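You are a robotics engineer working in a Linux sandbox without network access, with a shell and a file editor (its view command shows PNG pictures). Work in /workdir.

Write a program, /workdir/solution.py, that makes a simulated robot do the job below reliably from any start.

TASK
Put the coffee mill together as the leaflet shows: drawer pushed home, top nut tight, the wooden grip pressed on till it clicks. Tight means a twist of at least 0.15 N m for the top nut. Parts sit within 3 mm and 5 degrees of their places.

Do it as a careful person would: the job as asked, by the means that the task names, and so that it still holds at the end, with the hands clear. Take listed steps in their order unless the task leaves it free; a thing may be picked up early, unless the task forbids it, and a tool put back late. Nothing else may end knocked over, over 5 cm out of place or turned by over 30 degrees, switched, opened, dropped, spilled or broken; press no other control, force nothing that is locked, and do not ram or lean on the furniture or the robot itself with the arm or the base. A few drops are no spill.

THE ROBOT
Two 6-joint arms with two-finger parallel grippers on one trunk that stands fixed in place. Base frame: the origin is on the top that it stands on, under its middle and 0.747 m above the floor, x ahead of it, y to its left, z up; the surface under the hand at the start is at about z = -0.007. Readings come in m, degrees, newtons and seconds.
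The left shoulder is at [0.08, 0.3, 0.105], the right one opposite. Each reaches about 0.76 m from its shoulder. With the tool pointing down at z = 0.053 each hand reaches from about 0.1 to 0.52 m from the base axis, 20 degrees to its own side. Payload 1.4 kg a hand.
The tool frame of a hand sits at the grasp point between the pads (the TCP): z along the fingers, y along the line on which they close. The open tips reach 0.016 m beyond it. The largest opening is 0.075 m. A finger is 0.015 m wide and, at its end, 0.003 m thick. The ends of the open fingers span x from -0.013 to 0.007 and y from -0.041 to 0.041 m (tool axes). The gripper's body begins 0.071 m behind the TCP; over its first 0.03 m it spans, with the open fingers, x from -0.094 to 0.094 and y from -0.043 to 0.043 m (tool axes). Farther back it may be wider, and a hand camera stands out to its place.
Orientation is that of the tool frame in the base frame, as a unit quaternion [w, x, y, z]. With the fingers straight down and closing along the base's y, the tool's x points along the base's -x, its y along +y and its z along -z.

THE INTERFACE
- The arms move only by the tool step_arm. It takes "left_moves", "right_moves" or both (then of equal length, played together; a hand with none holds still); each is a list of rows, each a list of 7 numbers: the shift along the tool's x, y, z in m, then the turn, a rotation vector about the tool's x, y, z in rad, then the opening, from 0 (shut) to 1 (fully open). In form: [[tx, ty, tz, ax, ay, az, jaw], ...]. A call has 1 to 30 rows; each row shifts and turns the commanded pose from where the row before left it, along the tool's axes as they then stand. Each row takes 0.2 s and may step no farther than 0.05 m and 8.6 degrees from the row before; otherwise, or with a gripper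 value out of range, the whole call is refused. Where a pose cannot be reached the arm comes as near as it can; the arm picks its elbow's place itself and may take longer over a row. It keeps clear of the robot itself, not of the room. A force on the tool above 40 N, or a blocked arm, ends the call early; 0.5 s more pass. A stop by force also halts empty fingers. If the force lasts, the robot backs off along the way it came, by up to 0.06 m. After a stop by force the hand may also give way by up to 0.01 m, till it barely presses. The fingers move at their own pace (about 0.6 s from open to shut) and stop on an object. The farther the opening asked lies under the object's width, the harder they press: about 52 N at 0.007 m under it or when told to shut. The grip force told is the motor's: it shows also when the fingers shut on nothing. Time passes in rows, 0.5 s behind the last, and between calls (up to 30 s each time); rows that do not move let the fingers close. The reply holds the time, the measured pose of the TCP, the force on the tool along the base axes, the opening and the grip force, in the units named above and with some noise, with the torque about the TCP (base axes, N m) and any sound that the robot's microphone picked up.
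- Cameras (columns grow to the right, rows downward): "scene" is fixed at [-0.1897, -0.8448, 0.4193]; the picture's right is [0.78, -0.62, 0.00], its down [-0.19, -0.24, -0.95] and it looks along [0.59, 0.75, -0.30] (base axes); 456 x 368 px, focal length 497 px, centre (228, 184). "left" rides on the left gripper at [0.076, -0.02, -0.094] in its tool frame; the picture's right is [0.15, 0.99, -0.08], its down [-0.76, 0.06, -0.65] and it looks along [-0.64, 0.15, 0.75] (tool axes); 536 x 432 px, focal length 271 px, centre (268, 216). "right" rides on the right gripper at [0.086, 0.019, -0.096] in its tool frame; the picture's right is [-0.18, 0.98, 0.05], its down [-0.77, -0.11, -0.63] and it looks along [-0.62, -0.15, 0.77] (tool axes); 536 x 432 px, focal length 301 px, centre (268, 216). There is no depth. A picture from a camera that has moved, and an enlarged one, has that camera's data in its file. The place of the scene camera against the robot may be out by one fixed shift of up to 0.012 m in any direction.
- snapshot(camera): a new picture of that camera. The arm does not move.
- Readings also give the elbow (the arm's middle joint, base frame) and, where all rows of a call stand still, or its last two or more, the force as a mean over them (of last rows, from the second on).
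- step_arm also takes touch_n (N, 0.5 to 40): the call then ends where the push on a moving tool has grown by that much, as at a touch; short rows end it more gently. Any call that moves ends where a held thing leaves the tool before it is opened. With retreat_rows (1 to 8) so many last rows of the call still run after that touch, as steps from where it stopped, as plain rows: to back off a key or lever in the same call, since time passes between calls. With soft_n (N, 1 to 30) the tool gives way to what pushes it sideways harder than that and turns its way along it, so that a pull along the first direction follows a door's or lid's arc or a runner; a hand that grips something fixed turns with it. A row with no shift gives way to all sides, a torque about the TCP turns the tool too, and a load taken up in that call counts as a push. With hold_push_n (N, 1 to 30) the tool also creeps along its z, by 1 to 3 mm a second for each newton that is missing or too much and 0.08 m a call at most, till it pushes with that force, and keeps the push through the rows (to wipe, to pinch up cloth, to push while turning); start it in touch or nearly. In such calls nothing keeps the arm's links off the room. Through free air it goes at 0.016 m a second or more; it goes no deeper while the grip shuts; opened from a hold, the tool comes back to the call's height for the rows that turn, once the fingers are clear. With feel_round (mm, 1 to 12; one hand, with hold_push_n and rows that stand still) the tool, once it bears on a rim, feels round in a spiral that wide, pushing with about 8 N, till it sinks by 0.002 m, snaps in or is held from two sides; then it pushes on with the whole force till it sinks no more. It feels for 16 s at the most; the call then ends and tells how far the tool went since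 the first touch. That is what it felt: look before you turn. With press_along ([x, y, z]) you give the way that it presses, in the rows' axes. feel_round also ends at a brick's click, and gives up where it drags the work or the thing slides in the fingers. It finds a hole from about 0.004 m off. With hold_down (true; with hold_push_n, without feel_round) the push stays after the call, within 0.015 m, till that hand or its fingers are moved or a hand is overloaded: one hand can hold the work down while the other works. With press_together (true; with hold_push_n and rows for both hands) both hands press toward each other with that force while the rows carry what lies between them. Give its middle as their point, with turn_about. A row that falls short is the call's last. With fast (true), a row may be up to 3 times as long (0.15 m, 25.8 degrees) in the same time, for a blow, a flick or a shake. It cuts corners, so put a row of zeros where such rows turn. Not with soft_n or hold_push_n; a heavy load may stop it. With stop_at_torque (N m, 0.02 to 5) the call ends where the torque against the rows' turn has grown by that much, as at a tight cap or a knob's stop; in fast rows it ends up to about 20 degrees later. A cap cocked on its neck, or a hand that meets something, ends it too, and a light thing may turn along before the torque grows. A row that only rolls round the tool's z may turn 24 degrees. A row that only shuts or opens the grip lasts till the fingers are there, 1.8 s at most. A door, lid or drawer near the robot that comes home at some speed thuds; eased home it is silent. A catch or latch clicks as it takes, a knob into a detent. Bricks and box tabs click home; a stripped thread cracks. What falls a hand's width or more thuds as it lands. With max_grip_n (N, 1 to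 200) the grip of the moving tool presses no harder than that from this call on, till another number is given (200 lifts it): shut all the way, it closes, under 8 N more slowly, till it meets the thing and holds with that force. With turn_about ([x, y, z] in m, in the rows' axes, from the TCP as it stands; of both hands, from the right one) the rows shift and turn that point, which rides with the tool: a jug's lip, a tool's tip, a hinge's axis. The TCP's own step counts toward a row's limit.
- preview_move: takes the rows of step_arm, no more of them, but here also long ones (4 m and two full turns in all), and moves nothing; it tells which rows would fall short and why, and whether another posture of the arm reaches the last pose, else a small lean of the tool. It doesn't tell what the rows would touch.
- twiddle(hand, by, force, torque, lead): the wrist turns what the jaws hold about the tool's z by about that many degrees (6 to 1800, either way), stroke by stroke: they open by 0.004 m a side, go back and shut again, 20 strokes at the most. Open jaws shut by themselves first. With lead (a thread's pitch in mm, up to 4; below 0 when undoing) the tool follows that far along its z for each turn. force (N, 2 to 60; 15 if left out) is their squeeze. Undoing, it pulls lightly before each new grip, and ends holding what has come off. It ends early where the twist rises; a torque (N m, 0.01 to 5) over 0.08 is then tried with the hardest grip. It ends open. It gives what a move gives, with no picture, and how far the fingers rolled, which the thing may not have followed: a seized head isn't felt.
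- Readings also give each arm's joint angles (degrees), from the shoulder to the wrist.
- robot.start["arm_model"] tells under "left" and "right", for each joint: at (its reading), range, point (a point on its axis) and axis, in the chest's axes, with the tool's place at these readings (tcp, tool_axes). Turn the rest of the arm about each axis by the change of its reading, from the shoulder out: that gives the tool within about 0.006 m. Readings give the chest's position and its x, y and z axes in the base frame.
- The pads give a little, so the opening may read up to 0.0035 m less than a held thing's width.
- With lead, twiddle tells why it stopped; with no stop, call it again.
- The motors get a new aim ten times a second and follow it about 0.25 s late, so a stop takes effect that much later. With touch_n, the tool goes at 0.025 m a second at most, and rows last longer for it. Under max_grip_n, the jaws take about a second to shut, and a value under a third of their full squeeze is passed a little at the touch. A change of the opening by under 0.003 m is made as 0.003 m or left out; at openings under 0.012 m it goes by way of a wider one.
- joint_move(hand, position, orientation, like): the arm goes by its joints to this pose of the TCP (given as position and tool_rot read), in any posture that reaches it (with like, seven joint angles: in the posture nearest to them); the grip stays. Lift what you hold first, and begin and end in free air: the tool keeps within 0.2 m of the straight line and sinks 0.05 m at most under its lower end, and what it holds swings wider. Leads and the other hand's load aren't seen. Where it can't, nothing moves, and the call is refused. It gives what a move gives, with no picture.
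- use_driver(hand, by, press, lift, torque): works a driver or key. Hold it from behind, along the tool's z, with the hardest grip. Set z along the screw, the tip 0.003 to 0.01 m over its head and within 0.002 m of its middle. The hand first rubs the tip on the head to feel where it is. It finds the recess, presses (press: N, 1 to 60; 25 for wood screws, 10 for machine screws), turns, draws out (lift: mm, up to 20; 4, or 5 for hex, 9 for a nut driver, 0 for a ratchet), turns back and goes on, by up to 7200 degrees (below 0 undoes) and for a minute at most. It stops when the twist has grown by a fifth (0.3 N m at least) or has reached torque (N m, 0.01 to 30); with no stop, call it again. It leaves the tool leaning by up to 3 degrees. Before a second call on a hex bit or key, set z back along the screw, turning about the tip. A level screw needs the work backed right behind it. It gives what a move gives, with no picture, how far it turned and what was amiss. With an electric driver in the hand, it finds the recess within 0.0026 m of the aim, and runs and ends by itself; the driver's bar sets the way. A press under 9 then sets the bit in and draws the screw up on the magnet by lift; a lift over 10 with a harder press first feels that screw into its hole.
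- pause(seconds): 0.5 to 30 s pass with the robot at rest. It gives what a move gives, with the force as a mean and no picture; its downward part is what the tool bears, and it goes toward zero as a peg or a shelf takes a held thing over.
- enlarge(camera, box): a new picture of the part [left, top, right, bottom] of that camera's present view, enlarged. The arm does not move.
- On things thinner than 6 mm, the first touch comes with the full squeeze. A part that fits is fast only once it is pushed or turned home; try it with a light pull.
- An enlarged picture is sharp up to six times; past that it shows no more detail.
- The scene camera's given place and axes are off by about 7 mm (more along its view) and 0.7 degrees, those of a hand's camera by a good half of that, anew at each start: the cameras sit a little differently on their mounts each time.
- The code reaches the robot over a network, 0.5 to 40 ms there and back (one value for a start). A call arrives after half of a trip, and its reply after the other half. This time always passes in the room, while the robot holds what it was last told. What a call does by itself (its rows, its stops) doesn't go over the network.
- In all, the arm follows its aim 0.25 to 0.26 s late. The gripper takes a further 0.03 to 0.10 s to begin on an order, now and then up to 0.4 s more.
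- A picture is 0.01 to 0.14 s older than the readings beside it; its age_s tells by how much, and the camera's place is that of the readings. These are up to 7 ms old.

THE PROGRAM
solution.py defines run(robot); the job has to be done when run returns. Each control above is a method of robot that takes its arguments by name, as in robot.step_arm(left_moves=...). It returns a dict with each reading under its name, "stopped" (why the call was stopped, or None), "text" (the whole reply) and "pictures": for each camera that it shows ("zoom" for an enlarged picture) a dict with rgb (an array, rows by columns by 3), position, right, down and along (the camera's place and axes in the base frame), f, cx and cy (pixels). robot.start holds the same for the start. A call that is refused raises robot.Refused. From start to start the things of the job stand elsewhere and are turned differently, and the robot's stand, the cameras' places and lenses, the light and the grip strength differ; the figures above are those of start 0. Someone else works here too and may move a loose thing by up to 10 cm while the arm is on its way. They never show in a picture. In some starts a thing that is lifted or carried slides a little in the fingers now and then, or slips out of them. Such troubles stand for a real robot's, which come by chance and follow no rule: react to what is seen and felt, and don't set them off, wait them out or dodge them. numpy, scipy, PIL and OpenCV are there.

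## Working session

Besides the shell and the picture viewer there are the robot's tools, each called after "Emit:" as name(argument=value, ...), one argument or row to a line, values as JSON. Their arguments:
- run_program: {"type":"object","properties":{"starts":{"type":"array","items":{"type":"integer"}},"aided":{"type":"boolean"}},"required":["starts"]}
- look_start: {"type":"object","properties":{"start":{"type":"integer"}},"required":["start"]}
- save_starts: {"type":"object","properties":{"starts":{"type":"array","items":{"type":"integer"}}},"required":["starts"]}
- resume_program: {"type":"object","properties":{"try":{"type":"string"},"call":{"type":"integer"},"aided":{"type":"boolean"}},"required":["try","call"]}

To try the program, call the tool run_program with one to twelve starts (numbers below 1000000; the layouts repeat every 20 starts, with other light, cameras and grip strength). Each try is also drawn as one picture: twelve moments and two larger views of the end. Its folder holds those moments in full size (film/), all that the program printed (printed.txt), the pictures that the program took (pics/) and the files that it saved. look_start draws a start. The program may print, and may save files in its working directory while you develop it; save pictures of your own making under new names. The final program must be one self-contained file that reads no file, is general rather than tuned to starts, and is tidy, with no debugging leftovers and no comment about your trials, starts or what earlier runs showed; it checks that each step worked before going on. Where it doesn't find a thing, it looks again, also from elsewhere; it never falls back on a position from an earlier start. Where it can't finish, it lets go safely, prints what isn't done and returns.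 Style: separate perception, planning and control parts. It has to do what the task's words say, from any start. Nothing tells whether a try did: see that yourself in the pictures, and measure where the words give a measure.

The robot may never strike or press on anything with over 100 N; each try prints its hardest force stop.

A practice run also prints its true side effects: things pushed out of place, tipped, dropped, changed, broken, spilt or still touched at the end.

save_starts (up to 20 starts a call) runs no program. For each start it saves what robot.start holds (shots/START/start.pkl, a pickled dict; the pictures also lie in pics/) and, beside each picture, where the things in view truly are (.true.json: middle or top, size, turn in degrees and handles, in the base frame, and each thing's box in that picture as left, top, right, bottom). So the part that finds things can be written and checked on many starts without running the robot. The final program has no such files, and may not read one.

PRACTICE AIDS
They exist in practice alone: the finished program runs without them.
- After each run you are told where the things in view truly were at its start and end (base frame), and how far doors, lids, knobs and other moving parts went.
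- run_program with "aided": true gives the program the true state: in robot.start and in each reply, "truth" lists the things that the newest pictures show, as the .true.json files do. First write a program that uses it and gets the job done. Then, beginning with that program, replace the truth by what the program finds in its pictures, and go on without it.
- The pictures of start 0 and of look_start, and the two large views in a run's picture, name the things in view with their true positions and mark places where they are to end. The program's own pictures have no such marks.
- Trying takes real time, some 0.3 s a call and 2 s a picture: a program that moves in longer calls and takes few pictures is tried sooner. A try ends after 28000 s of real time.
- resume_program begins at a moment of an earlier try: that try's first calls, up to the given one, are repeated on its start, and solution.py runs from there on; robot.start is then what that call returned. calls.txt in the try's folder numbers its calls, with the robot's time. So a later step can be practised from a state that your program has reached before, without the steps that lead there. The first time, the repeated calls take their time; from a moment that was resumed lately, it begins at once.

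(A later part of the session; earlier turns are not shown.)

```bash
cd /workdir && cat src/21_shapes.py src/40_scene.py src/42_tracking.py
```

```text
SHAPES = {
    "mill": Shape(
        Block((-62.7, 62.7), (-54, 62.7), (3.5, 13), 2.5),
        *(Lathe([(0, 0), (7, 0), (7, 3.5), (0, 3.5)], (x, y, 0)) for x in (-47, 47) for y in (-42, 47)),
        Block((-60.8, 60.8), (-60.8, 60.8), (79, 90), 2.5, bore=31),
        Block((-53, -29.5), (-53, 53), (13, 79)),
        Block((29.5, 53), (-53, 53), (13, 79)),
        Block((-29.5, 29.5), (-53, -44), (49, 79)),
        Block((-29.5, 29.5), (44, 53), (13, 79)),
        Lathe([(16, 79), (32, 79), (32, 90), (29.3, 90), (29.3, 101), (27.4, 103), (22.1, 103), (21, 101.9),
               (21, 90), (16, 90)], slot=4.5),
        Block((-29.5, 29.5), (-8, 8), (58, 68), bore=5.5),
        Lathe([(3.9, 58), (7, 58), (7, 68), (3.9, 68)])),
    "drawer": Shape(
        Block((-28.5, 28.5), (0, 7.3), (0, 34.7)),
        *(prism([(23.8 * side, 7.3), (28.3 * side, 7.3), (28.3 * side, 91), (26.3 * side, 96.8),
                 (23.8 * side, 96.8)], (0, 32.8)) for side in (1, -1)),
        Block((-23.8, 23.8), (92.1, 96.8), (0, 31)),
        Block((-23.8, 23.8), (7.3, 92.1), (0, 3.8)),
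        Lathe([(0, 0), (3.2, 0), (3.2, 5), (7.4, 9.6), (7.4, 14.4), (4.5, 17.4), (0, 17.4)], (0, 0, 18.5), np.pi / 2)),
    "holder": Shape(Block((-28.6, 28.6), (-28.6, 28.6), (0, 24.7), 1.5)),
    "shaft": Shape(
        Lathe([(0, 0), (3, 0), (3, 20.7), (13.2, 20.7), (13.2, 24), (5.6, 47.6), (4.8, 47.6), (4.8, 118.5),
               (0, 118.5)]),
        Convex(hexagon(7.6, (118.5, 127.4)) + hexagon(5.5, (129.9,))),
        Lathe([(0, 129.9), (2.9, 129.9), (2.9, 138.4), (1.9, 140), (0, 140)])),
    "ring": Shape(
        Lathe([(15, 0), (20.6, 0), (20.6, 21), (17.6, 21), (12.9, 2.6)]),
        Block((20, 27.5), (-2.6, 2.6), (3, 11)),
        Block((-27.5, -20), (-2.6, 2.6), (3, 11))),
    "hopper": Shape(
        Lathe([(30.3, 0), (33.7, 0), (33.7, 22.7), (39.1, 33), (42, 46), (42.9, 61), (40.8, 61), (40, 46), (37.1, 34),
               (30.3, 23)]),
        Lathe([(5.4, 39), (9.9, 39), (9.9, 50), (5.4, 50)])),
    "lid": Shape(Lathe([(5.5, 5.8), (37, 5.8), (37, 0), (39.5, 0), (39.5, 5.8), (43.7, 5.8), (43.7, 8.7), (11.4, 8.7),
                        (11.4, 22), (5.5, 22)])),
    "collar": Shape(Lathe([(5.2, 0), (14, 0), (14, 10.7), (6.3, 10.7), (5.2, 9.6)])),
    "crank": Shape(
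        Lathe([(4.2, 0), (10.5, 0), (10.5, 11.2), (4.2, 11.2)]),
        Block((9, 74), (-5.5, 5.5), (0.3, 7.3), 0.8),
        Lathe([(0, 0), (8.3, 0), (8.3, 8.1), (2.9, 8.1), (2.9, 25.7), (1.8, 27.5), (0, 27.5)], (80.2, 0, 0))),
    "nut": Shape(Lathe([(0, 0), (8, 0), (8, 4.6), (11.7, 4.6), (11.7, 15.8), (10.1, 18.1), (0, 18.1)])),
    "grip": Shape(Lathe([(0, 0), (8.5, 0), (8.1, 6), (11.5, 14), (12.9, 19.5), (13, 26), (10.2, 31.5), (5.2, 34.4),
                         (0, 34.4)])),
}
ROUND = ("hopper", "lid", "collar", "nut")  # parts that look the same from every side
# ---------------------------------------------------------------------------
# Perception: the scene
# ---------------------------------------------------------------------------

@dataclass
class Looks:
    """How a part shows in the pictures."""
    support: float  # the share of its edges that the pictures have to confirm
    period: int = 1  # the turn (degrees) after which its outline is much the same
    twins: int = 1  # how many turns are easily taken for each other
    tint: tuple = None


LOOKS = {  # in the order in which they are looked for
    "mill": Looks(0.38, 90, 4),
    "hopper": Looks(0.33),
    "lid": Looks(0.48),
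    "drawer": Looks(0.42, 360, 2),
    "crank": Looks(0.42, 360, 2, (-1.35, -0.04, -0.12)),
    "collar": Looks(0.42, tint=(-0.35, 0.15, 0.7)),
    "holder": Looks(0.55, 90, tint=(-0.3, 0.13, 0.16)),
    "grip": Looks(0.55, 360, 2, (-0.4, 0.26, 0.36)),
    "nut": Looks(0.45, tint=(-0.25, 0.17, 0.72)),
    "ring": Looks(0.34, 180, tint=(-1.05, 0, 0)),
    "shaft": Looks(0.4, 360)}
RESTS = {name: [0] for name in LOOKS} | {  # how far (degrees) each part may lie tipped, the likeliest first
    "grip": [77, 0], "shaft": [95], "nut": [0, 90, 180], "collar": [0, 90], "ring": [0, 90, 180], "hopper": [0, 80]}
LEANS = {name: [18, 36, 58] for name in LOOKS} | {  # and how far when it has fallen against something
    "drawer": [17, -17, 34, -34], "crank": [15, -15, 30, -30], "shaft": [79, 111, 62, 128], "grip": [100]}
TINT_SPREAD = np.array([0.35, 0.08, 0.16])
SHAFT_IN_HOLDER = 6.3 * MM


def settled(body):
    """The body's pose, raised or lowered till it rests on the table."""
    edges = body.shape.edges
    return lifted(body.pose, -(apply(body.pose, edges[:, :3] * body.scale)[:, 2] - edges[:, 13] * body.scale).min())


def lying(body):
    return abs(body.pose[2, 2]) < 0.8


def yaw_on(mill, pose):
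    return heading((inverse(mill.pose) @ pose)[..., :3, 0])


def doorway(x, y, z):
    return (np.abs(x) < 31) & (y < -43) & (z > 14) & (z < 50)


class Scene:
    """Where the parts are, in a frame whose z = 0 is the table."""

    def __init__(self):
        self.parts = {}
        self.room = None
        self.stack = []  # the mill and the parts that are on it
        self.lost = set()  # the names of the parts that aren't where they were last seen
        self.fallen = set()  # and of those that may not rest flat on the table

    def name_of(self, body):
        return next(name for name, part in self.parts.items() if part is body)

    def group(self, name):
        """A part, and those that go wherever it goes."""
        if name == "mill" and self.stack:
            return self.stack
        if name in ("holder", "shaft") and "shaft" in self.parts:
            holder, shaft = self.parts["holder"], self.parts["shaft"]
            if holder.distance(shaft.point([(0, 0, 5)]))[0] < -8 * MM:
                return [holder, shaft] if name == "holder" else [shaft, holder]
        return [self.parts[name]] if name in self.parts else []

    def put(self, name, found):
        """Takes note of where a part has been found."""
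        motion = found.pose @ inverse(self.parts.setdefault(name, found).pose)
        for body in self.group(name)[:1 if name == "shaft" else None]:
            body.pose = motion @ body.pose
        self.lost.discard(name)
        if name == "mill" and not self.stack:
            self.stack.append(found)
        if name == "holder" and "shaft" not in self.parts:
            self.put("shaft", Body(SHAPES["shaft"], lifted(found.pose, SHAFT_IN_HOLDER), found.scale))

    def lose(self, name):
        self.lost.add(self.name_of(self.group(name)[-1]) if name == "shaft" else name)
        self.fallen |= self.lost - {"mill", "holder"}
        if self.parts[name] in self.stack[1:]:
            self.stack.remove(self.parts[name])
        return Trouble(f"the {name} isn't where it was")

    def search_lost(self, volume):
        """Looks for the lost parts on the table; returns the names of those that it finds."""
        names = []
        for name in LOOKS:
            if name in self.lost and (found := self.search(name, volume)):
                self.put(name, found)
                names.append(name)
        return names

    def search(self, name, volume):
        """The best match for a part that lies on the table, or None."""
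        looks = LOOKS[name]
        best, best_score = None, looks.support
        leans = itertools.product(LEANS[name] * (name in self.fallen), (0, 1) if name in ("drawer", "crank") else (0,))
        for tip, axis in [*itertools.product(RESTS[name], (0,)), *leans]:
            if best_score > looks.support + 0.2 * (name in self.parts or name == "grip"):
                break
            model = Body(SHAPES[name], turn(axis, tip * DEG), self.parts["mill"].scale if "mill" in self.parts else 1.0)
            model.pose = settled(model)
            step = 3 * MM / norm(model.corners()[0] - model.middle())
            for pose in volume.candidates(model, np.arange(0, (360 if tip % 180 else looks.period) * DEG, step)):
                for body, score in self.matches(name, model.at(pose), volume.views):
                    score -= 0.03 * (tip != RESTS[name][0])
                    if score > best_score:
                        best, best_score = body, score
        dbg("search", name, best_score, None if best is None else np.r_[best.middle() / MM, lean(best.pose) / DEG])  #DBG
        return best

    def matches(self, name, guess, views):
        """Fits a part from a guess at its pose, in each of the turns that look alike; yields it with its score."""
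        looks, group, middle = LOOKS[name], self.group(name), guess.middle()
        others = [body for other, body in self.parts.items() if body not in group and other not in self.lost]
        views = nearest_views(views, middle, 20 if name == "mill" else 9)
        fallen = name in self.fallen
        if len(views) < 2 or any(other.distance(guess.skin()).min() < -(1.5 + 5 * fallen) * MM
                                 or norm(other.middle() - middle) < 12 * MM for other in others):
            return
        odd = norm((tint(guess, views) - looks.tint) / TINT_SPREAD) if looks.tint else 0
        twins = 2 if lying(guess) else looks.twins
        for yaw in np.arange(twins if odd < 7 else 0) * 2 * np.pi / twins:
            body = guess.at(about(middle, turn(2, yaw)) @ guess.pose)
            bodies = [body] + [rider.at(body.pose @ inverse(group[0].pose) @ rider.pose) for rider in group[1:]]
            freedom = Freedom(bodies, spread(3, 2, 4 * fallen, 5 * (lying(guess) or looks.period > 1)), middle)
            try:
                fit = Fit(bodies, views, [freedom], others, 0.015 * ("mill" not in self.parts)).run()
            except Trouble:
                continue
            score = fit.support(body if name == "holder" else None) - 0.06 * max(odd - 2, 0)
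            if name == "mill" and len(bodies) > 1:
                score -= 0.1 * abs(wrap(yaw_on(group[0], body.pose)))
            elif name == "mill":
                confirmed, visible = fit.tally(where=doorway)
                score += 0.3 * (confirmed - 0.35 * visible) / (visible + 40)
            dbg("candidate", name, middle / MM, lean(body.pose) / DEG, fit.support(), score, level=3)  #DBG
            yield body, score

    def level(self, views, calibrations):
        """Fits the table's plane and the parts' common scale, and makes that plane z = 0."""
        bodies = [body for name, body in self.parts.items() if name != "shaft"]
        height = np.median([(body.pose - settled(body))[2, 3] for body in bodies])
        table = Body(None, shift([0.3, 0, height]))
        for body in bodies:
            body.pose = lifted(settled(body), height)
        freedoms = [Freedom([table, *bodies], spread(0, 2, 0.4, 0))] + [Freedom([b], spread(1.5, 0, 0, 1.5)) for b in bodies]
        for _ in range(2):
            Fit(bodies, views, freedoms, scale_spread=0.015).run(search=False)
        change = shift([0.3, 0, 0]) @ inverse(table.pose)
        for thing in (*bodies, *views):
            thing.pose = change @ thing.pose
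        if "shaft" in self.parts:
            holder, shaft = self.parts["holder"], self.parts["shaft"]
            shaft.pose, shaft.scale = lifted(holder.pose, SHAFT_IN_HOLDER), holder.scale
        for calibration in calibrations:
            calibration.told_base = change @ calibration.told_base
        dbg("level", to_twist(table.pose)[2:] / [MM, DEG, DEG, DEG], "scale %.4f" % bodies[0].scale)  #DBG
        return change
# ---------------------------------------------------------------------------
# Perception: close looks
#
# The first view is that of the working hand. Its camera stays fixed in a fit,
# so that all poses come out as that arm sees them.
# ---------------------------------------------------------------------------

SPINDLE = ("shaft", "collar", "crank", "nut", "grip")  # the parts that turn together


def lugs(x, y, z):
    return (np.abs(x) > 21) & (np.abs(y) < 4)


def lug_scan(name):
    return {"yaws": np.arange(-90, 90, 15) * DEG, "where": lugs} if name == "ring" else {}


def flats(x, y, z):
    return (z > 118.6) & (z < 129.8)


def crank_end(x, y, z):
    return x > 30


def all_round(body):
    """Points around the room that a body takes up as it turns about its axis."""
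    return apply(body.pose @ turn(2, ALL_ROUND[::3]) @ inverse(body.pose), body.corners(1.2)).reshape(-1, 3)


def yaw_spread(name, degrees):
    return 0 if name in ROUND else degrees


def refit_standing(scene, name, views, margin=0.0):
    """Refines the pose of a part on the table, with all that goes with it; returns the fit if it is there."""
    body, group = scene.parts[name], scene.group(name)
    doubt = spread(2.5, 0.6, 0, 4 if lying(body) else yaw_spread(name, 3))
    freedoms = [Freedom(group, doubt + spread(0, 1, 3, 0) * (name in scene.fallen), body.middle())]
    bodies = [body]
    if name == "shaft" and len(group) > 1:
        bodies = group
        freedoms.append(Freedom([body], spread(0.5, 0.5, 1.2, 0)))
    freedoms += camera_freedoms(views[1:])
    return best_fit(bodies, views, freedoms, scene.parts.values(), LOOKS[name].support + margin, **lug_scan(name))


def is_gone(scene, name, view):
    """Whether a picture plainly shows a part's place on the table, and the part isn't there."""
    body = copy.copy(scene.parts[name])
    others = [other for other in scene.parts.values() if other is not scene.parts[name]]
    pixels, depth = view.project(body.corners())
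    if not (view.contains(pixels).all() and 0 < depth.mean() < 0.55):
        return False
    if len(outline(body, view, others + view.gripper() + view.others).rows) <= 0.7 * len(outline(body, view).rows):
        return False
    fit = Fit([body], [view], [Freedom([body], spread(3, 1, 0, yaw_spread(name, 3)), body.middle())], others).run()
    dbg("glance", name, view.side, fit.support(), level=3)  #DBG
    return fit.support() < 0.55 * LOOKS[name].support


def stack_freedoms(scene, stack, pivot):
    """How the mill may be off with all that is on it, and how its shaft may lean and turn."""
    freedoms = [Freedom(stack, spread(1.5, 1, 0, 0.7), pivot)]
    spindle = [scene.parts[name] for name in SPINDLE if scene.parts[name] in stack]
    if spindle:
        held_upright = scene.parts["hopper"] in stack
        freedoms.append(Freedom(spindle, spread(0.3, 0.2, 0.3 if held_upright else 1.5, 2.5 * held_upright)))
    return freedoms


def refit_held(scene, name, pad, views, over_mill):
    """Refines how a part sits in the hand and, over the mill, where that is; tells whether all of it shows."""
    held, under = scene.parts[name], scene.stack if over_mill else []
    freedoms = [Freedom([held], spread(1.2, 1.2, 2, yaw_spread(name, 2)), pad)]
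    if over_mill:
        freedoms += stack_freedoms(scene, under, pad)
    fit = best_fit([held, *under], views, freedoms + camera_freedoms(views[1:]), (), LOOKS[name].support - 0.05)
    if fit is not None and over_mill and name == "grip":
        return fit.support(scene.parts["crank"], crank_end) > 0.3
    return fit is not None and fit.support() > 0.3


def refit_mounted(scene, name, views, yaws=(), where=None, margin=-0.08):
    """Refines the pose of a part on the mill against the parts under it; returns the fit if it is there."""
    body = scene.parts[name]
    under = [other for other in scene.stack if other is not body]
    freedoms = [Freedom([body], spread(1, 1.5, 2, yaw_spread(name, 4))), *stack_freedoms(scene, [*under, body], None),
                *camera_freedoms(views[1:])]
    return best_fit([body, *under], views, freedoms, (), LOOKS[name].support + margin, yaws, where)


def refit_flats(scene, views):
    """Finds how the shaft is turned; tells whether it is there."""
    shaft = scene.parts["shaft"]
    return refit_mounted(scene, "shaft", views) and best_fit(
        [shaft], views, [Freedom([shaft], spread(0.15, 0.15, 0, 3))], scene.stack, 0.3, np.arange(0, 60, 6) * DEG, flats)


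def refit_crank(scene, views):
    """Finds which way the crank on the mill points; tells whether it is there."""
    fit = refit_mounted(scene, "crank", views, ALL_ROUND, crank_end)
    return fit is not None and fit.support(scene.parts["crank"], crank_end) > 0.4


def refit_fallen(scene, name, views):
    """Fits a part that may have dropped into its seat, or nearly; tells whether it is there."""
    if len(scene.group(name)) > 1:
        return refit_standing(scene, name, views, 0.05)
    if name == "crank":
        return refit_crank(scene, views)
    return refit_mounted(scene, name, views, **lug_scan(name), margin=0.05)
```

```bash
cd /workdir && cat src/50_planning.py
```

```text
# ---------------------------------------------------------------------------
# Planning: clearance, routes and viewpoints
# ---------------------------------------------------------------------------

FINGER_POINTS = np.array([(x, y, z) for z in (16, 9, 2, -11, -22, -34, -46)
                          for x in np.linspace(7, np.interp(-z, (-16, 11, 34, 46), (-10, -28, -58, -94)), 2 + (16 - z) // 15)
                          for y in (0, np.interp(-z, (-16, 11, 46), (3, 6, 21)))]) * MM
HAND_BALLS = np.array([(x, y, -70, 22) for x in (-84, -58, -32, -6) for y in (-45, -15, 15, 45)]
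                      + [(-44, 0, z, 37) for z in (-110, -145, -180)] + [(-82, 0, -100, 26), (10, 0, -118, 14),
                                                                         (45, 0, -113, 16)]) * MM
TRUNK_BALLS = np.array([(-0.12 * z, 0, z, 0.058) for z in np.arange(0, 0.7, 0.05)])
FOOT_BALLS = np.array([(0, 0, 0, 0.065), *((0, y, -0.075, 0.065) for y in (-0.06, 0, 0.06))])  # from an arm's shoulder
FAR = 0.06  # clearances beyond this count as this


def joint_room(q):
    """How far the joints stay from their limits; negative or NaN where they can't get there."""
    return np.minimum(q - JOINT_MIN, JOINT_MAX - q).min(-1)


def arm_balls(arm, q):
    """Balls (centre and radius) that cover an arm, but for its fingers."""
    joints = apply(arm.calibration.base, arm_points(q))
    shares = [(0, s) for s in (0.4, 0.6, 0.8)] + [(1, s) for s in np.linspace(0, 1, 6)] + [(2, 0.6)]
    links = np.stack([joints[..., k, :] * (1 - s) + joints[..., k + 1, :] * s for k, s in shares], -2)
    wrist_motor = joints[..., 3:, :] - 0.065 * (turn(2, q[..., 0]) @ turn(1, q[..., 1:4].sum(-1)))[..., None, :3, 0]
    camera = apply(arm.calibration.mount, [0, 0, -13 * MM])
    hand = apply(arm.pose_at(q), np.vstack([HAND_BALLS[:, :3], camera]))
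    return as_balls(np.concatenate([links, wrist_motor, hand], -2),
                    np.r_[np.full(len(shares), 0.05), 0.048, HAND_BALLS[:, 3], 0.023])


def as_balls(points, radii=0.0):
    return np.concatenate([points, np.broadcast_to(radii, points.shape[:-1])[..., None]], -1)


def finger_balls(arm, q, gap):
    one = FINGER_POINTS + [0, gap / 2, 0]
    return as_balls(apply(arm.pose_at(q), np.vstack([one, one * [1, -1, 1]])))


def cover(arm, q, gap):
    """Balls that cover a whole arm."""
    return np.concatenate([arm_balls(arm, q), finger_balls(arm, q, gap)[..., ::3, :] + [0, 0, 0, 3 * MM]], -2)


def apart(balls, others):
    """For each row of balls, the least distance to any of the other balls."""
    others = np.reshape(others, (-1, 4))
    gaps = (cdist(balls[..., :3].reshape(-1, 3), others[:, :3]) - others[:, 3]).min(1)
    return (gaps.reshape(balls.shape[:-1]) - balls[..., 3]).min(-1)


def nearest(bodies, balls):
    """For each row of balls, the least distance to any of the bodies."""
    points, radii = balls[..., :3], balls[..., 3]
    out = np.full(points.shape[:-1], FAR)
    for body in bodies:
        corners = body.corners()
        beyond = np.maximum(corners.min(0) - points, points - corners.max(0)).max(-1)
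        near = beyond - radii < np.minimum(out.min(-1, keepdims=True), FAR / 2)
        if near.any():
            out[near] = np.minimum(out[near], body.distance(points[near]) - radii[near])
    return out.min(-1)


def shortfall(value, least, enough):
    """A cost that is 0 where there is enough of something, 1 at the least that will do and infinite below it."""
    return np.where(value >= least, np.maximum(enough - value, 0) / (enough - least), np.inf)


def posture_cost(q):
    """What it costs for joints to be near their limits, or for the arm to reach far; worst of the first axis."""
    reach = norm(tool_pose(q)[..., :2, 3], axis=-1).max(0)
    return 1.8 * shortfall(joint_room(q).min(0), 4 * DEG, 16 * DEG) + np.fmax(reach - 0.42, 0) / 0.08


def levelled(q, verticals):
    """The postures with the tool turned on the spot till given directions (tool axes) point up, where that is in reach."""
    tools = tool_pose(q)
    axes = np.cross(unit(verticals), tools[:, 2, :3])
    angles = np.arctan2(norm(axes, axis=1), (unit(verticals) * tools[:, 2, :3]).sum(1))
    tools[:, :3, :3] @= Rotation.from_rotvec(unit(axes) * angles[:, None]).as_matrix()
    level = joints_for(tools)
    return np.where(np.isfinite(level).all(1, keepdims=True), level, q)


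def forced_sway(starts, ends):
    """How far the joints' limits make a load tip halfway between two postures."""
    verticals = tool_pose(starts)[:, 2, :3] + tool_pose(ends)[:, 2, :3]
    return np.maximum(5 * DEG - joint_room(levelled((starts + ends) / 2, verticals)), 0)


def cheapest(options):
    return min(options, key=lambda option: option.cost, default=None)


def distance_from_site(sites, points):
    """How far some points are from the ground that the mill, its drawer and the hand behind that need."""
    local = apply(inverse(sites), points) / MM
    lane = np.where(local[..., 2] > 14, 155, 100)
    beyond = [np.abs(local[..., :2]) - 64, np.stack([np.abs(local[..., 0]) - 35, np.abs(local[..., 1] + lane) - lane], -1)]
    return norm(np.maximum(beyond, 0), axis=-1).min((0, 2)) * MM


@contextlib.contextmanager
def supposing(thing, attribute, value):
    """Plans as if something were otherwise."""
    real = getattr(thing, attribute)
    setattr(thing, attribute, value)
    try:
        yield
    finally:
        setattr(thing, attribute, real)


class Planner:
    """Finds postures and routes that keep an arm clear of everything."""

    def __init__(self, scene, arms):
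        self.scene, self.arms = scene, list(arms)
        self.random = np.random.default_rng(1)
        self.whim = 0.0  # how much chance goes into the choices, so that one that keeps failing isn't repeated
        postures = self.random.uniform(np.array([-110, -45, 30, 10, -75, -110]) * DEG,
                                       np.array([110, 60, 140, 82, 75, 110]) * DEG, (150000, 6))
        tools = tool_pose(postures)
        sound = (tools[:, 2, 2] < -0.2) & (np.abs(tools[:, 2, 3] - 0.12) < 0.18) & (norm(tools[:, :2, 3], axis=1) > 0.16)
        self.postures, self.tools = postures[sound], tools[sound]

    def other(self, arm):
        return next(other for other in self.arms if other is not arm)

    def clearance(self, arm, q, gap=None, load=None, part=None):
        """Least distance of the arm from all else, for each posture; `load` is a body posed in the tool frame.

        With `part`, the hand is about to take or place that part: the fingers may then come close to things,
        the load may touch what it goes on, and the other arm is taken to make way.
        """
        if gap is None:
            gap = arm.opening if arm.load is None else arm.gap
        solid, tips = arm_balls(arm, q), finger_balls(arm, q, gap)
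        bodies = [body for body in self.scene.parts.values() if body not in (arm.load, part)]
        slack = 0 if part is None else 3 * MM
        out = np.minimum(nearest(bodies + [part] * (load is None and slack > 0), solid), nearest(bodies, tips) + slack)
        if load is not None:
            carried = as_balls(apply(arm.pose_at(q), load.skin()))
            passed = [body for body in bodies if not slack or body not in self.scene.stack]
            out = np.minimum(out, nearest(passed, carried))
            tips = np.concatenate([tips, carried], -2)
        balls = np.concatenate([solid, tips], -2)
        room = self.scene.room.distance(balls[..., :3]) + slack * min(self.whim, 2)
        above_table = balls[..., 2] + 3 * slack * (balls[..., 3] == 0)
        other = self.other(arm)
        robot = [TRUNK_BALLS, FOOT_BALLS + [*arm.shoulder, 0], FOOT_BALLS + [*other.shoulder, 0.02]]
        if part is None:
            robot.append(cover(other, other.q, other.gap))
        moving = np.concatenate([solid[:, 3:], tips[:, ::3]], -2)
        folded = norm(moving[:, 8:, None, :3] - solid[:, None, :3, :3], axis=-1) - moving[:, 8:, 3:] - solid[0, 0, 3]
        return np.min([out, (np.minimum(room, above_table) - balls[..., 3]).min(1), apart(moving, np.vstack(robot)),
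                       folded.min((1, 2))], axis=0)

    def route(self, arm, goal, margin=18 * MM):
        """Joint waypoints to a posture, which keep a load level. Near its ends the route may be as tight as they are."""
        load = None if arm.load is None else arm.load.at(arm.hold)
        ends = np.array([arm.q, goal])
        if not joint_room(goal) > 0:
            raise Trouble(f"a pose is out of the {arm.side} arm's reach")
        tight = self.clearance(arm, ends, load=load) - 1.5 * MM
        weights = np.array([1, 1, 1, 0.6, 0.5, 0.3])
        verticals = unit(np.linspace(*tool_pose(ends)[:, 2, :3], 120))

        def free(a, b):
            q = np.linspace(a, b, 2 + int(norm((b - a) * weights) / (2 * DEG)))
            need = np.minimum(margin, (tight + 0.06 * norm((q[:, None] - ends) * weights, axis=-1)).min(1))
            return all(np.all(self.clearance(arm, q[k::4], load=load) >= need[k::4]) for k in (0, 2, 1, 3) if k < len(q))

        def sway(q):
            return np.arccos((tool_pose(q)[..., 2, :3] @ verticals[::7].T).max(-1).clip(-1, 1)) * (load is not None)

        if sway(ends.mean(0)) < 8 * DEG and free(*ends):
            return [goal]
        raised = arm.joints_at(lifted(arm.pose_at(ends)[:, None], np.array([0.04, 0.09, 0.15]))).reshape(-1, 6)
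        nodes = np.vstack([ends, raised[np.isfinite(raised).all(1)]])
        known = {}
        for scatter, most_sway in zip((0.15, 0.3, 0.5, 0.8), np.array([12, 17, 28, 180]) * DEG):
            fresh = (ends[0] + np.linspace(-0.1, 1.1, len(verticals))[:, None] * (ends[1] - ends[0])
                     + self.random.normal([0, -0.5, -0.3, 0, 0, 0], size=(len(verticals), 6)) * scatter)
            nodes = np.vstack([nodes, fresh if load is None or most_sway > 1 else levelled(fresh, verticals)])
            nodes[2:] = np.clip(nodes[2:], JOINT_MIN + 5 * DEG, JOINT_MAX - 5 * DEG)
            sways = np.maximum(sway((nodes + nodes[:, None]) / 2), np.maximum.outer(sway(nodes), sway(nodes)))
            costs = (cdist(nodes * weights, nodes * weights) + 0.05 + 8 * sways ** 2) * (sways < most_sway)
            shut = self.clearance(arm, nodes, load=load) < np.r_[-1, -1, np.full(len(nodes) - 2, margin)]
            costs[shut] = costs[:, shut] = 0
            for _ in range(120):
                for (i, j), is_free in known.items():
                    costs[i, j] = costs[j, i] = costs[i, j] * is_free
                before = dijkstra(costs, indices=1, return_predecessors=True)[1]
                if before[0] < 0:
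                    break
                chain = [0]
                while chain[-1] != 1:
                    chain.append(before[chain[-1]])
                for pair in itertools.pairwise(chain):
                    if pair not in known:
                        known[pair] = free(*nodes[list(pair)])
                if all(known[pair] for pair in itertools.pairwise(chain)):
                    return list(nodes[chain[1:]])
        raise Trouble(f"no free way for the {arm.side} arm")

    def viewpoint(self, arm, points, distance, elevation, merit=None, blockers=(), keep_off=None, floor=0.06):
        """A free posture from which the hand's camera sees the points.

        `merit` rates the directions from the points to the camera; the arm stays away from the balls `keep_off`
        and above the height `floor`.
        """
        cameras = arm.calibration.base @ self.tools @ arm.calibration.mount
        middle = np.mean(points, axis=0)
        local, offset = apply(inverse(cameras), middle), cameras[:, :3, 3] - middle
        across, down = (local[:, :2] / np.maximum(local[:, 2:], 1e-6)).T
        score = (-((norm(offset, axis=1) - distance) / 0.08) ** 2
                 - ((np.arcsin(unit(offset)[:, 2]) - elevation) / (18 * DEG)) ** 2
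                 - 0.3 * norm(self.postures - arm.q, axis=1) + (merit(unit(offset)) if merit else 0))
        score -= 40 * (np.maximum(np.abs(across) - 0.5, 0) + np.maximum(np.abs(down + 0.25) - 0.2, 0)).clip(max=1)
        score += self.random.uniform(0, 2 * self.whim, len(score))
        best, best_score = None, -np.inf
        for batch in np.argsort(-score)[:6000].reshape(-1, 20):
            if score[batch[0]] < best_score:
                break
            balls = cover(arm, self.postures[batch], 0)
            good = (balls[..., 2] - balls[..., 3])[:, 3:].min(1) > floor
            if keep_off is not None:
                good &= apart(balls, keep_off) > 0.04
            if good.any():
                good &= self.clearance(arm, self.postures[batch], 0) > 22 * MM
            for k in batch[good]:
                score[k] -= 12 * np.mean(np.any([body.hides(points, cameras[k, :3, 3]) for body in blockers], axis=0))
                if score[k] > best_score:
                    best, best_score = k, score[k]
        if best is None:
            raise Trouble(f"no place for the {arm.side} camera to look from")
        dbg("viewpoint", best_score, level=2)  #DBG
        return self.postures[best]

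    def effort(self, arm, paths, gap, part, least=4 * MM):
        """What each of some tool paths to a part costs an arm."""
        q = arm.joints_at(paths.swapaxes(0, 1))
        costs = posture_cost(q) + self.random.uniform(0, self.whim, len(paths))
        live = np.isfinite(costs)
        if live.any():
            space = np.min([self.clearance(arm, some[live], gap, part=part) for some in q], axis=0)
            costs[live] += 2.2 * shortfall(space, least, 3 * least + 3 * MM)
        return costs

    def reach(self, paths, grasps, part):
        """Of some tool paths to a part, one for each of the grasps, the best as a transfer of the bare tool, or None."""
        totals = {arm: grasps.costs + self.effort(arm, paths, grasps.width, part) for arm in self.arms}
        return cheapest(Transfer(arm, grasps.tools[total.argmin()], grasps.width, paths[total.argmin()], total.min())
                        for arm, total in totals.items() if np.isfinite(total.min()))

    def taking(self, arm, body, grasps, least=1.5 * MM):
        tools = body.pose @ grasps.tools
        paths = np.stack([lifted(tools, hover_height(body, tools)), tools], 1)
        return self.effort(arm, paths, opening_for(grasps.width), body, least)

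    def transfer(self, body, grasps, ways, way_costs=0.0):
        """The best arm, grasp and way, or None. A way lists the part's poses from free air to its place."""
        found, weight = [], WEIGHTS.get(self.scene.name_of(body), 0)
        for arm in [arm for arm in self.arms if arm.load is body] or self.arms:
            if arm.load is body:
                grasps = Grasps(inverse(arm.hold)[None], np.zeros(1), grasps.width)
            puts = arm.joints_at(ways.swapaxes(0, 1)[:, :, None] @ grasps.tools)
            costs = grasps.costs + np.reshape(way_costs, (-1, 1)) + posture_cost(puts)
            if arm.load is not body:
                live = np.isfinite(costs).any(0)
                costs[:, live] += self.taking(arm, body, replace(grasps, tools=grasps.tools[live]))
                way, grasp = np.nonzero(np.isfinite(costs))
                takes = arm.joints_at(lifted(body.pose @ grasps.tools, 30 * MM))
                if len(way):
                    costs[way, grasp] += (1 + weight) * forced_sway(takes[grasp], puts[0, way, grasp]) / (40 * DEG)
            order = np.argsort(costs, axis=None)[:min(200, np.isfinite(costs).sum())]
            for way, grasp in zip(*np.unravel_index(order, costs.shape)):
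                load = body.at(inverse(grasps.tools[grasp]))
                if self.clearance(arm, puts[:, way, grasp], grasps.width + 8 * MM, load, body).min() > 3 * MM:
                    found.append(Transfer(arm, grasps.tools[grasp], grasps.width, ways[way], costs[way, grasp]))
                    break
        return cheapest(found)

    def fitting(self, name):
        """The transfer that brings a part to its place on the mill, or None."""
        body = self.scene.parts[name]
        return self.transfer(body, grasps_for(name, body), ways_for(name, self.scene.parts))

    def push(self):
        """The fingertips' way behind the drawer's knob, from well clear of it to just beyond home."""
        options, parts = pushers(), self.scene.parts
        out, up = drawer_out(parts["mill"], parts["drawer"].pose), misplacement("drawer", parts)[1] / MM
        paths = drawer_pose(parts["mill"], [out + 24, out + 8, -6], [8, up, 0]) @ options.tools[:, None]
        return self.reach(paths, options, parts["drawer"])

    def clamp(self):
        options, parts = clamps(self.scene.parts["crank"]), self.scene.parts
        paths = parts["crank"].pose @ options.tools[:, None] @ lifted(np.eye(4), np.array([-40 * MM, 0]))
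        return self.reach(paths, options, parts["grip"])

    def nut_work(self):
        """How to turn the nut and hold the crank back, so that the crank's end stays where it is easy to reach."""
        mill, crank, nut = (self.scene.parts[name] for name in ("mill", "crank", "nut"))
        found = []
        for arm, side, pitch in itertools.product(self.arms, np.array([0, -15, 15]) * DEG, np.array([30, 36]) * DEG):
            helper, yaw = self.other(arm), heading(arm.shoulder - nut.middle()) + side
            way = lifted(nut_tools(nut, yaw, pitch), np.array([28 * MM, 0]))
            q = arm.joints_at(np.concatenate([way, nut_tools(nut, yaw + STROKE, pitch)]))
            cost = posture_cost(q) + (abs(side) + 3 * pitch - 90 * DEG) / (60 * DEG)
            if not np.isfinite(cost) or self.clearance(arm, q, opening_for(24 * MM), part=nut).min() < 5 * MM:
                continue
            swept = cover(arm, q, opening_for(24 * MM))
            for azimuth in heading(helper.shoulder - nut.middle()) + np.arange(-45, 46, 10) * DEG:
                post = post_tools(mill, azimuth)
                post_q = helper.joints_at(post)
                total = cost + posture_cost(post_q) + shortfall(abs(wrap(azimuth - heading(crank.pose[:3, 0]))), 17 * DEG, 25 * DEG)
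                if np.isfinite(total):
                    total += (2 * shortfall(apart(cover(helper, post_q, 0), swept).min(), 8 * MM, 30 * MM)
                              + shortfall(self.clearance(helper, post_q, 0, part=crank).min(), 6 * MM, 20 * MM))
                if np.isfinite(total):
                    found.append(NutWork(arm, way, yaw, pitch, post, azimuth, total))
        return cheapest(found)

    def site(self, fixed):
        """Where the mill should stand, and the names of the parts in the way there; `fixed` ones have to stay."""
        mill = self.scene.parts["mill"]
        grid = np.meshgrid(np.arange(0.255, 0.42, 0.015), np.arange(-0.12, 0.13, 0.015), 0, ALL_ROUND)
        sites = np.concatenate([[mill.pose], (shift(np.stack(grid[:3], -1)) @ turn(2, grid[3])).reshape(-1, 4, 4)])
        reach = np.max([norm(sites[:, :2, 3] - arm.shoulder[:2], axis=1) for arm in self.arms], axis=0)
        costs = np.maximum(reach - 0.39, 0) / 0.025 + norm(sites[:, :2, 3] - mill.pose[:2, 3], axis=1) / 0.3
        costs[1:] += 1.6 + np.abs(wrap(heading(sites[1:, :3, 0]) - heading(mill.pose[:3, 0]))) / np.pi
        costs += shortfall(self.scene.room.distance(apply(sites, mill.shape.skin)).min(1), 18 * MM, 50 * MM)
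        live = np.isfinite(costs)
        with supposing(self.scene, "parts", {}):
            costs[live] += np.min([sum(self.effort(arm, lane_tools(mill.at(sites[live, None]), up), 0, mill.at(shift(-UP)), least)
                                       for up, least in ((0, 5 * MM), (45, 14 * MM))) for arm in self.arms], axis=0)
        crowding = {name: 1.2 * np.minimum(shortfall(distance_from_site(sites, body.skin()), 16 * MM, 45 * MM), 1)
                    for name, body in self.scene.parts.items() if body not in self.scene.stack}
        costs += sum(some * (1 + 9 * (name in fixed) * some ** 4) for name, some in crowding.items())
        best = np.inf, None, []
        for k in np.argsort(costs)[:40]:
            if costs[k] < best[0] - 0.3:
                names = sorted((name for name in crowding if self.hinders(name, mill.at(sites[k]))), key="drawer".__eq__)
                total = costs[k] + sum(20 if name in fixed else 1.2 - crowding[name][k] for name in names)
                best = min(best, (total, sites[k], names), key=lambda option: option[0])
        if best[1] is None:
            raise Trouble("no place where the mill could be worked on")
        dbg("site", best[1][:3, 3] / MM, heading(best[1][:3, 0]) / DEG, "cost", best[0], costs[0], best[2])  #DBG
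        return best[1:]

    def hinders(self, name, mill):
        """Whether a part would be in the way of a mill and its drawer, or too near it to be taken."""
        body, hopper = self.scene.parts[name], self.scene.parts["hopper"]
        space = distance_from_site(mill.pose[None], body.skin())[0]
        if space < 16 * MM or space > 0.1 or name == "holder":
            return space < 16 * MM
        tower = {"mill": mill}
        if name not in ("drawer", "shaft", "ring", "hopper"):
            tower["hopper"] = hopper.at(stacked(mill, [SEATED["hopper"] + 10])[0, 0])
        with supposing(self.scene, "parts", tower):
            return min(self.taking(arm, body, grasps_for(name, body), 5 * MM).min() for arm in self.arms) > 2.2

    def mill_move(self, site):
        """The transfer that brings the mill to its site, turned as nearly right as one grasp allows."""
        mill = self.scene.parts["mill"]
        ways = lifted((site @ turn(2, ALL_ROUND))[:, None], np.array([25 * MM, 0]))
        return self.transfer(mill, grasps_for("mill", mill), ways, 2 * np.abs(wrap(ALL_ROUND)) + 2 * (ALL_ROUND > 0))

    def aside(self, name, site):
        """The transfer that sets a part down clear of the mill's site, where it is easy to take.

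        What has tipped over is stood up if one grasp will do; what is upside down is first tipped onto its side.
        """
        body = self.scene.parts[name]
        tip = min(RESTS[name], key=lambda tip: abs(tip * DEG - lean(body.pose)))
        axes = apply(turn(2, heading(body.pose[:3, 2])) @ turn(1, np.unique([min(tip, 110), RESTS[name][0]]) * DEG), UP)
        models = [body.at(aligned(body.pose, axis)) for axis in axes]
        rests = np.array([shift(-model.middle() * [1, 1, 0]) @ settled(model) for model in models])
        radius = max(norm(body.at(rest).skin()[:, :2], axis=1).max() for rest in rests)
        spots = ground_cells(np.array([[0.1, -0.6], [0.5, 0.61]]), 0.02).reshape(-1, 3)
        others = np.vstack([other.skin() for other in self.scene.parts.values() if other is not body])
        space = np.min([cdist(spots[:, :2], others[:, :2]).min(1), distance_from_site(shift(-spots) @ site, [[0, 0, 0]]),
                        self.scene.room.bare(spots)], axis=0) - radius
        reach = np.min([norm(spots[:, :2] - arm.shoulder[:2], axis=1) for arm in self.arms], axis=0)
        costs = (2 * shortfall(space, 12 * MM, 60 * MM) + ((reach - 0.3) / 0.09) ** 2
                 + norm(spots[:, :2] - body.middle()[:2], axis=1) / 0.3)
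        found = []
        for _ in range(10):
            k = costs.argmin()
            if costs[k] >= min([move.cost - 1 for move in found], default=np.inf):
                break
            poses = shift(spots[k]) @ turn(2, ALL_ROUND[::2]) @ rests[:, None]
            ways = lifted(poses.reshape(-1, 1, 4, 4), np.array([30 * MM, 0]))
            way_costs = costs[k] + np.concatenate([self.follow_up(name, some, site) for some in poses])
            found += filter(None, (self.transfer(body, grasps, ways, way_costs + 0.7 * min(rank, 1))
                                   for rank, grasps in enumerate([grasps_for(name, body), *spare_grasps(name, body)])))
            costs[norm(spots - spots[k], axis=1) < 0.07] = np.inf
        return cheapest(found)

    def follow_up(self, name, poses, site):
        """What it will cost to fit a part from each of some poses all round, if need be after turning it once more."""
        parts, arms, costs = self.scene.parts, [copy.copy(arm) for arm in self.arms], []
        for arm in arms:
            arm.load = None
        for pose in poses[:1] if name in ROUND and lean(poses[0]) < 5 * DEG else poses:
            with supposing(parts["mill"], "pose", site), supposing(parts[name], "pose", pose), supposing(self, "arms", arms):
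                costs.append(getattr(self.fitting(name), "cost", 12))
        turns = np.abs(wrap(ALL_ROUND[::2] - ALL_ROUND[::2, None]))
        return (costs + 3 * (turns > 0) + turns).min(1)
```

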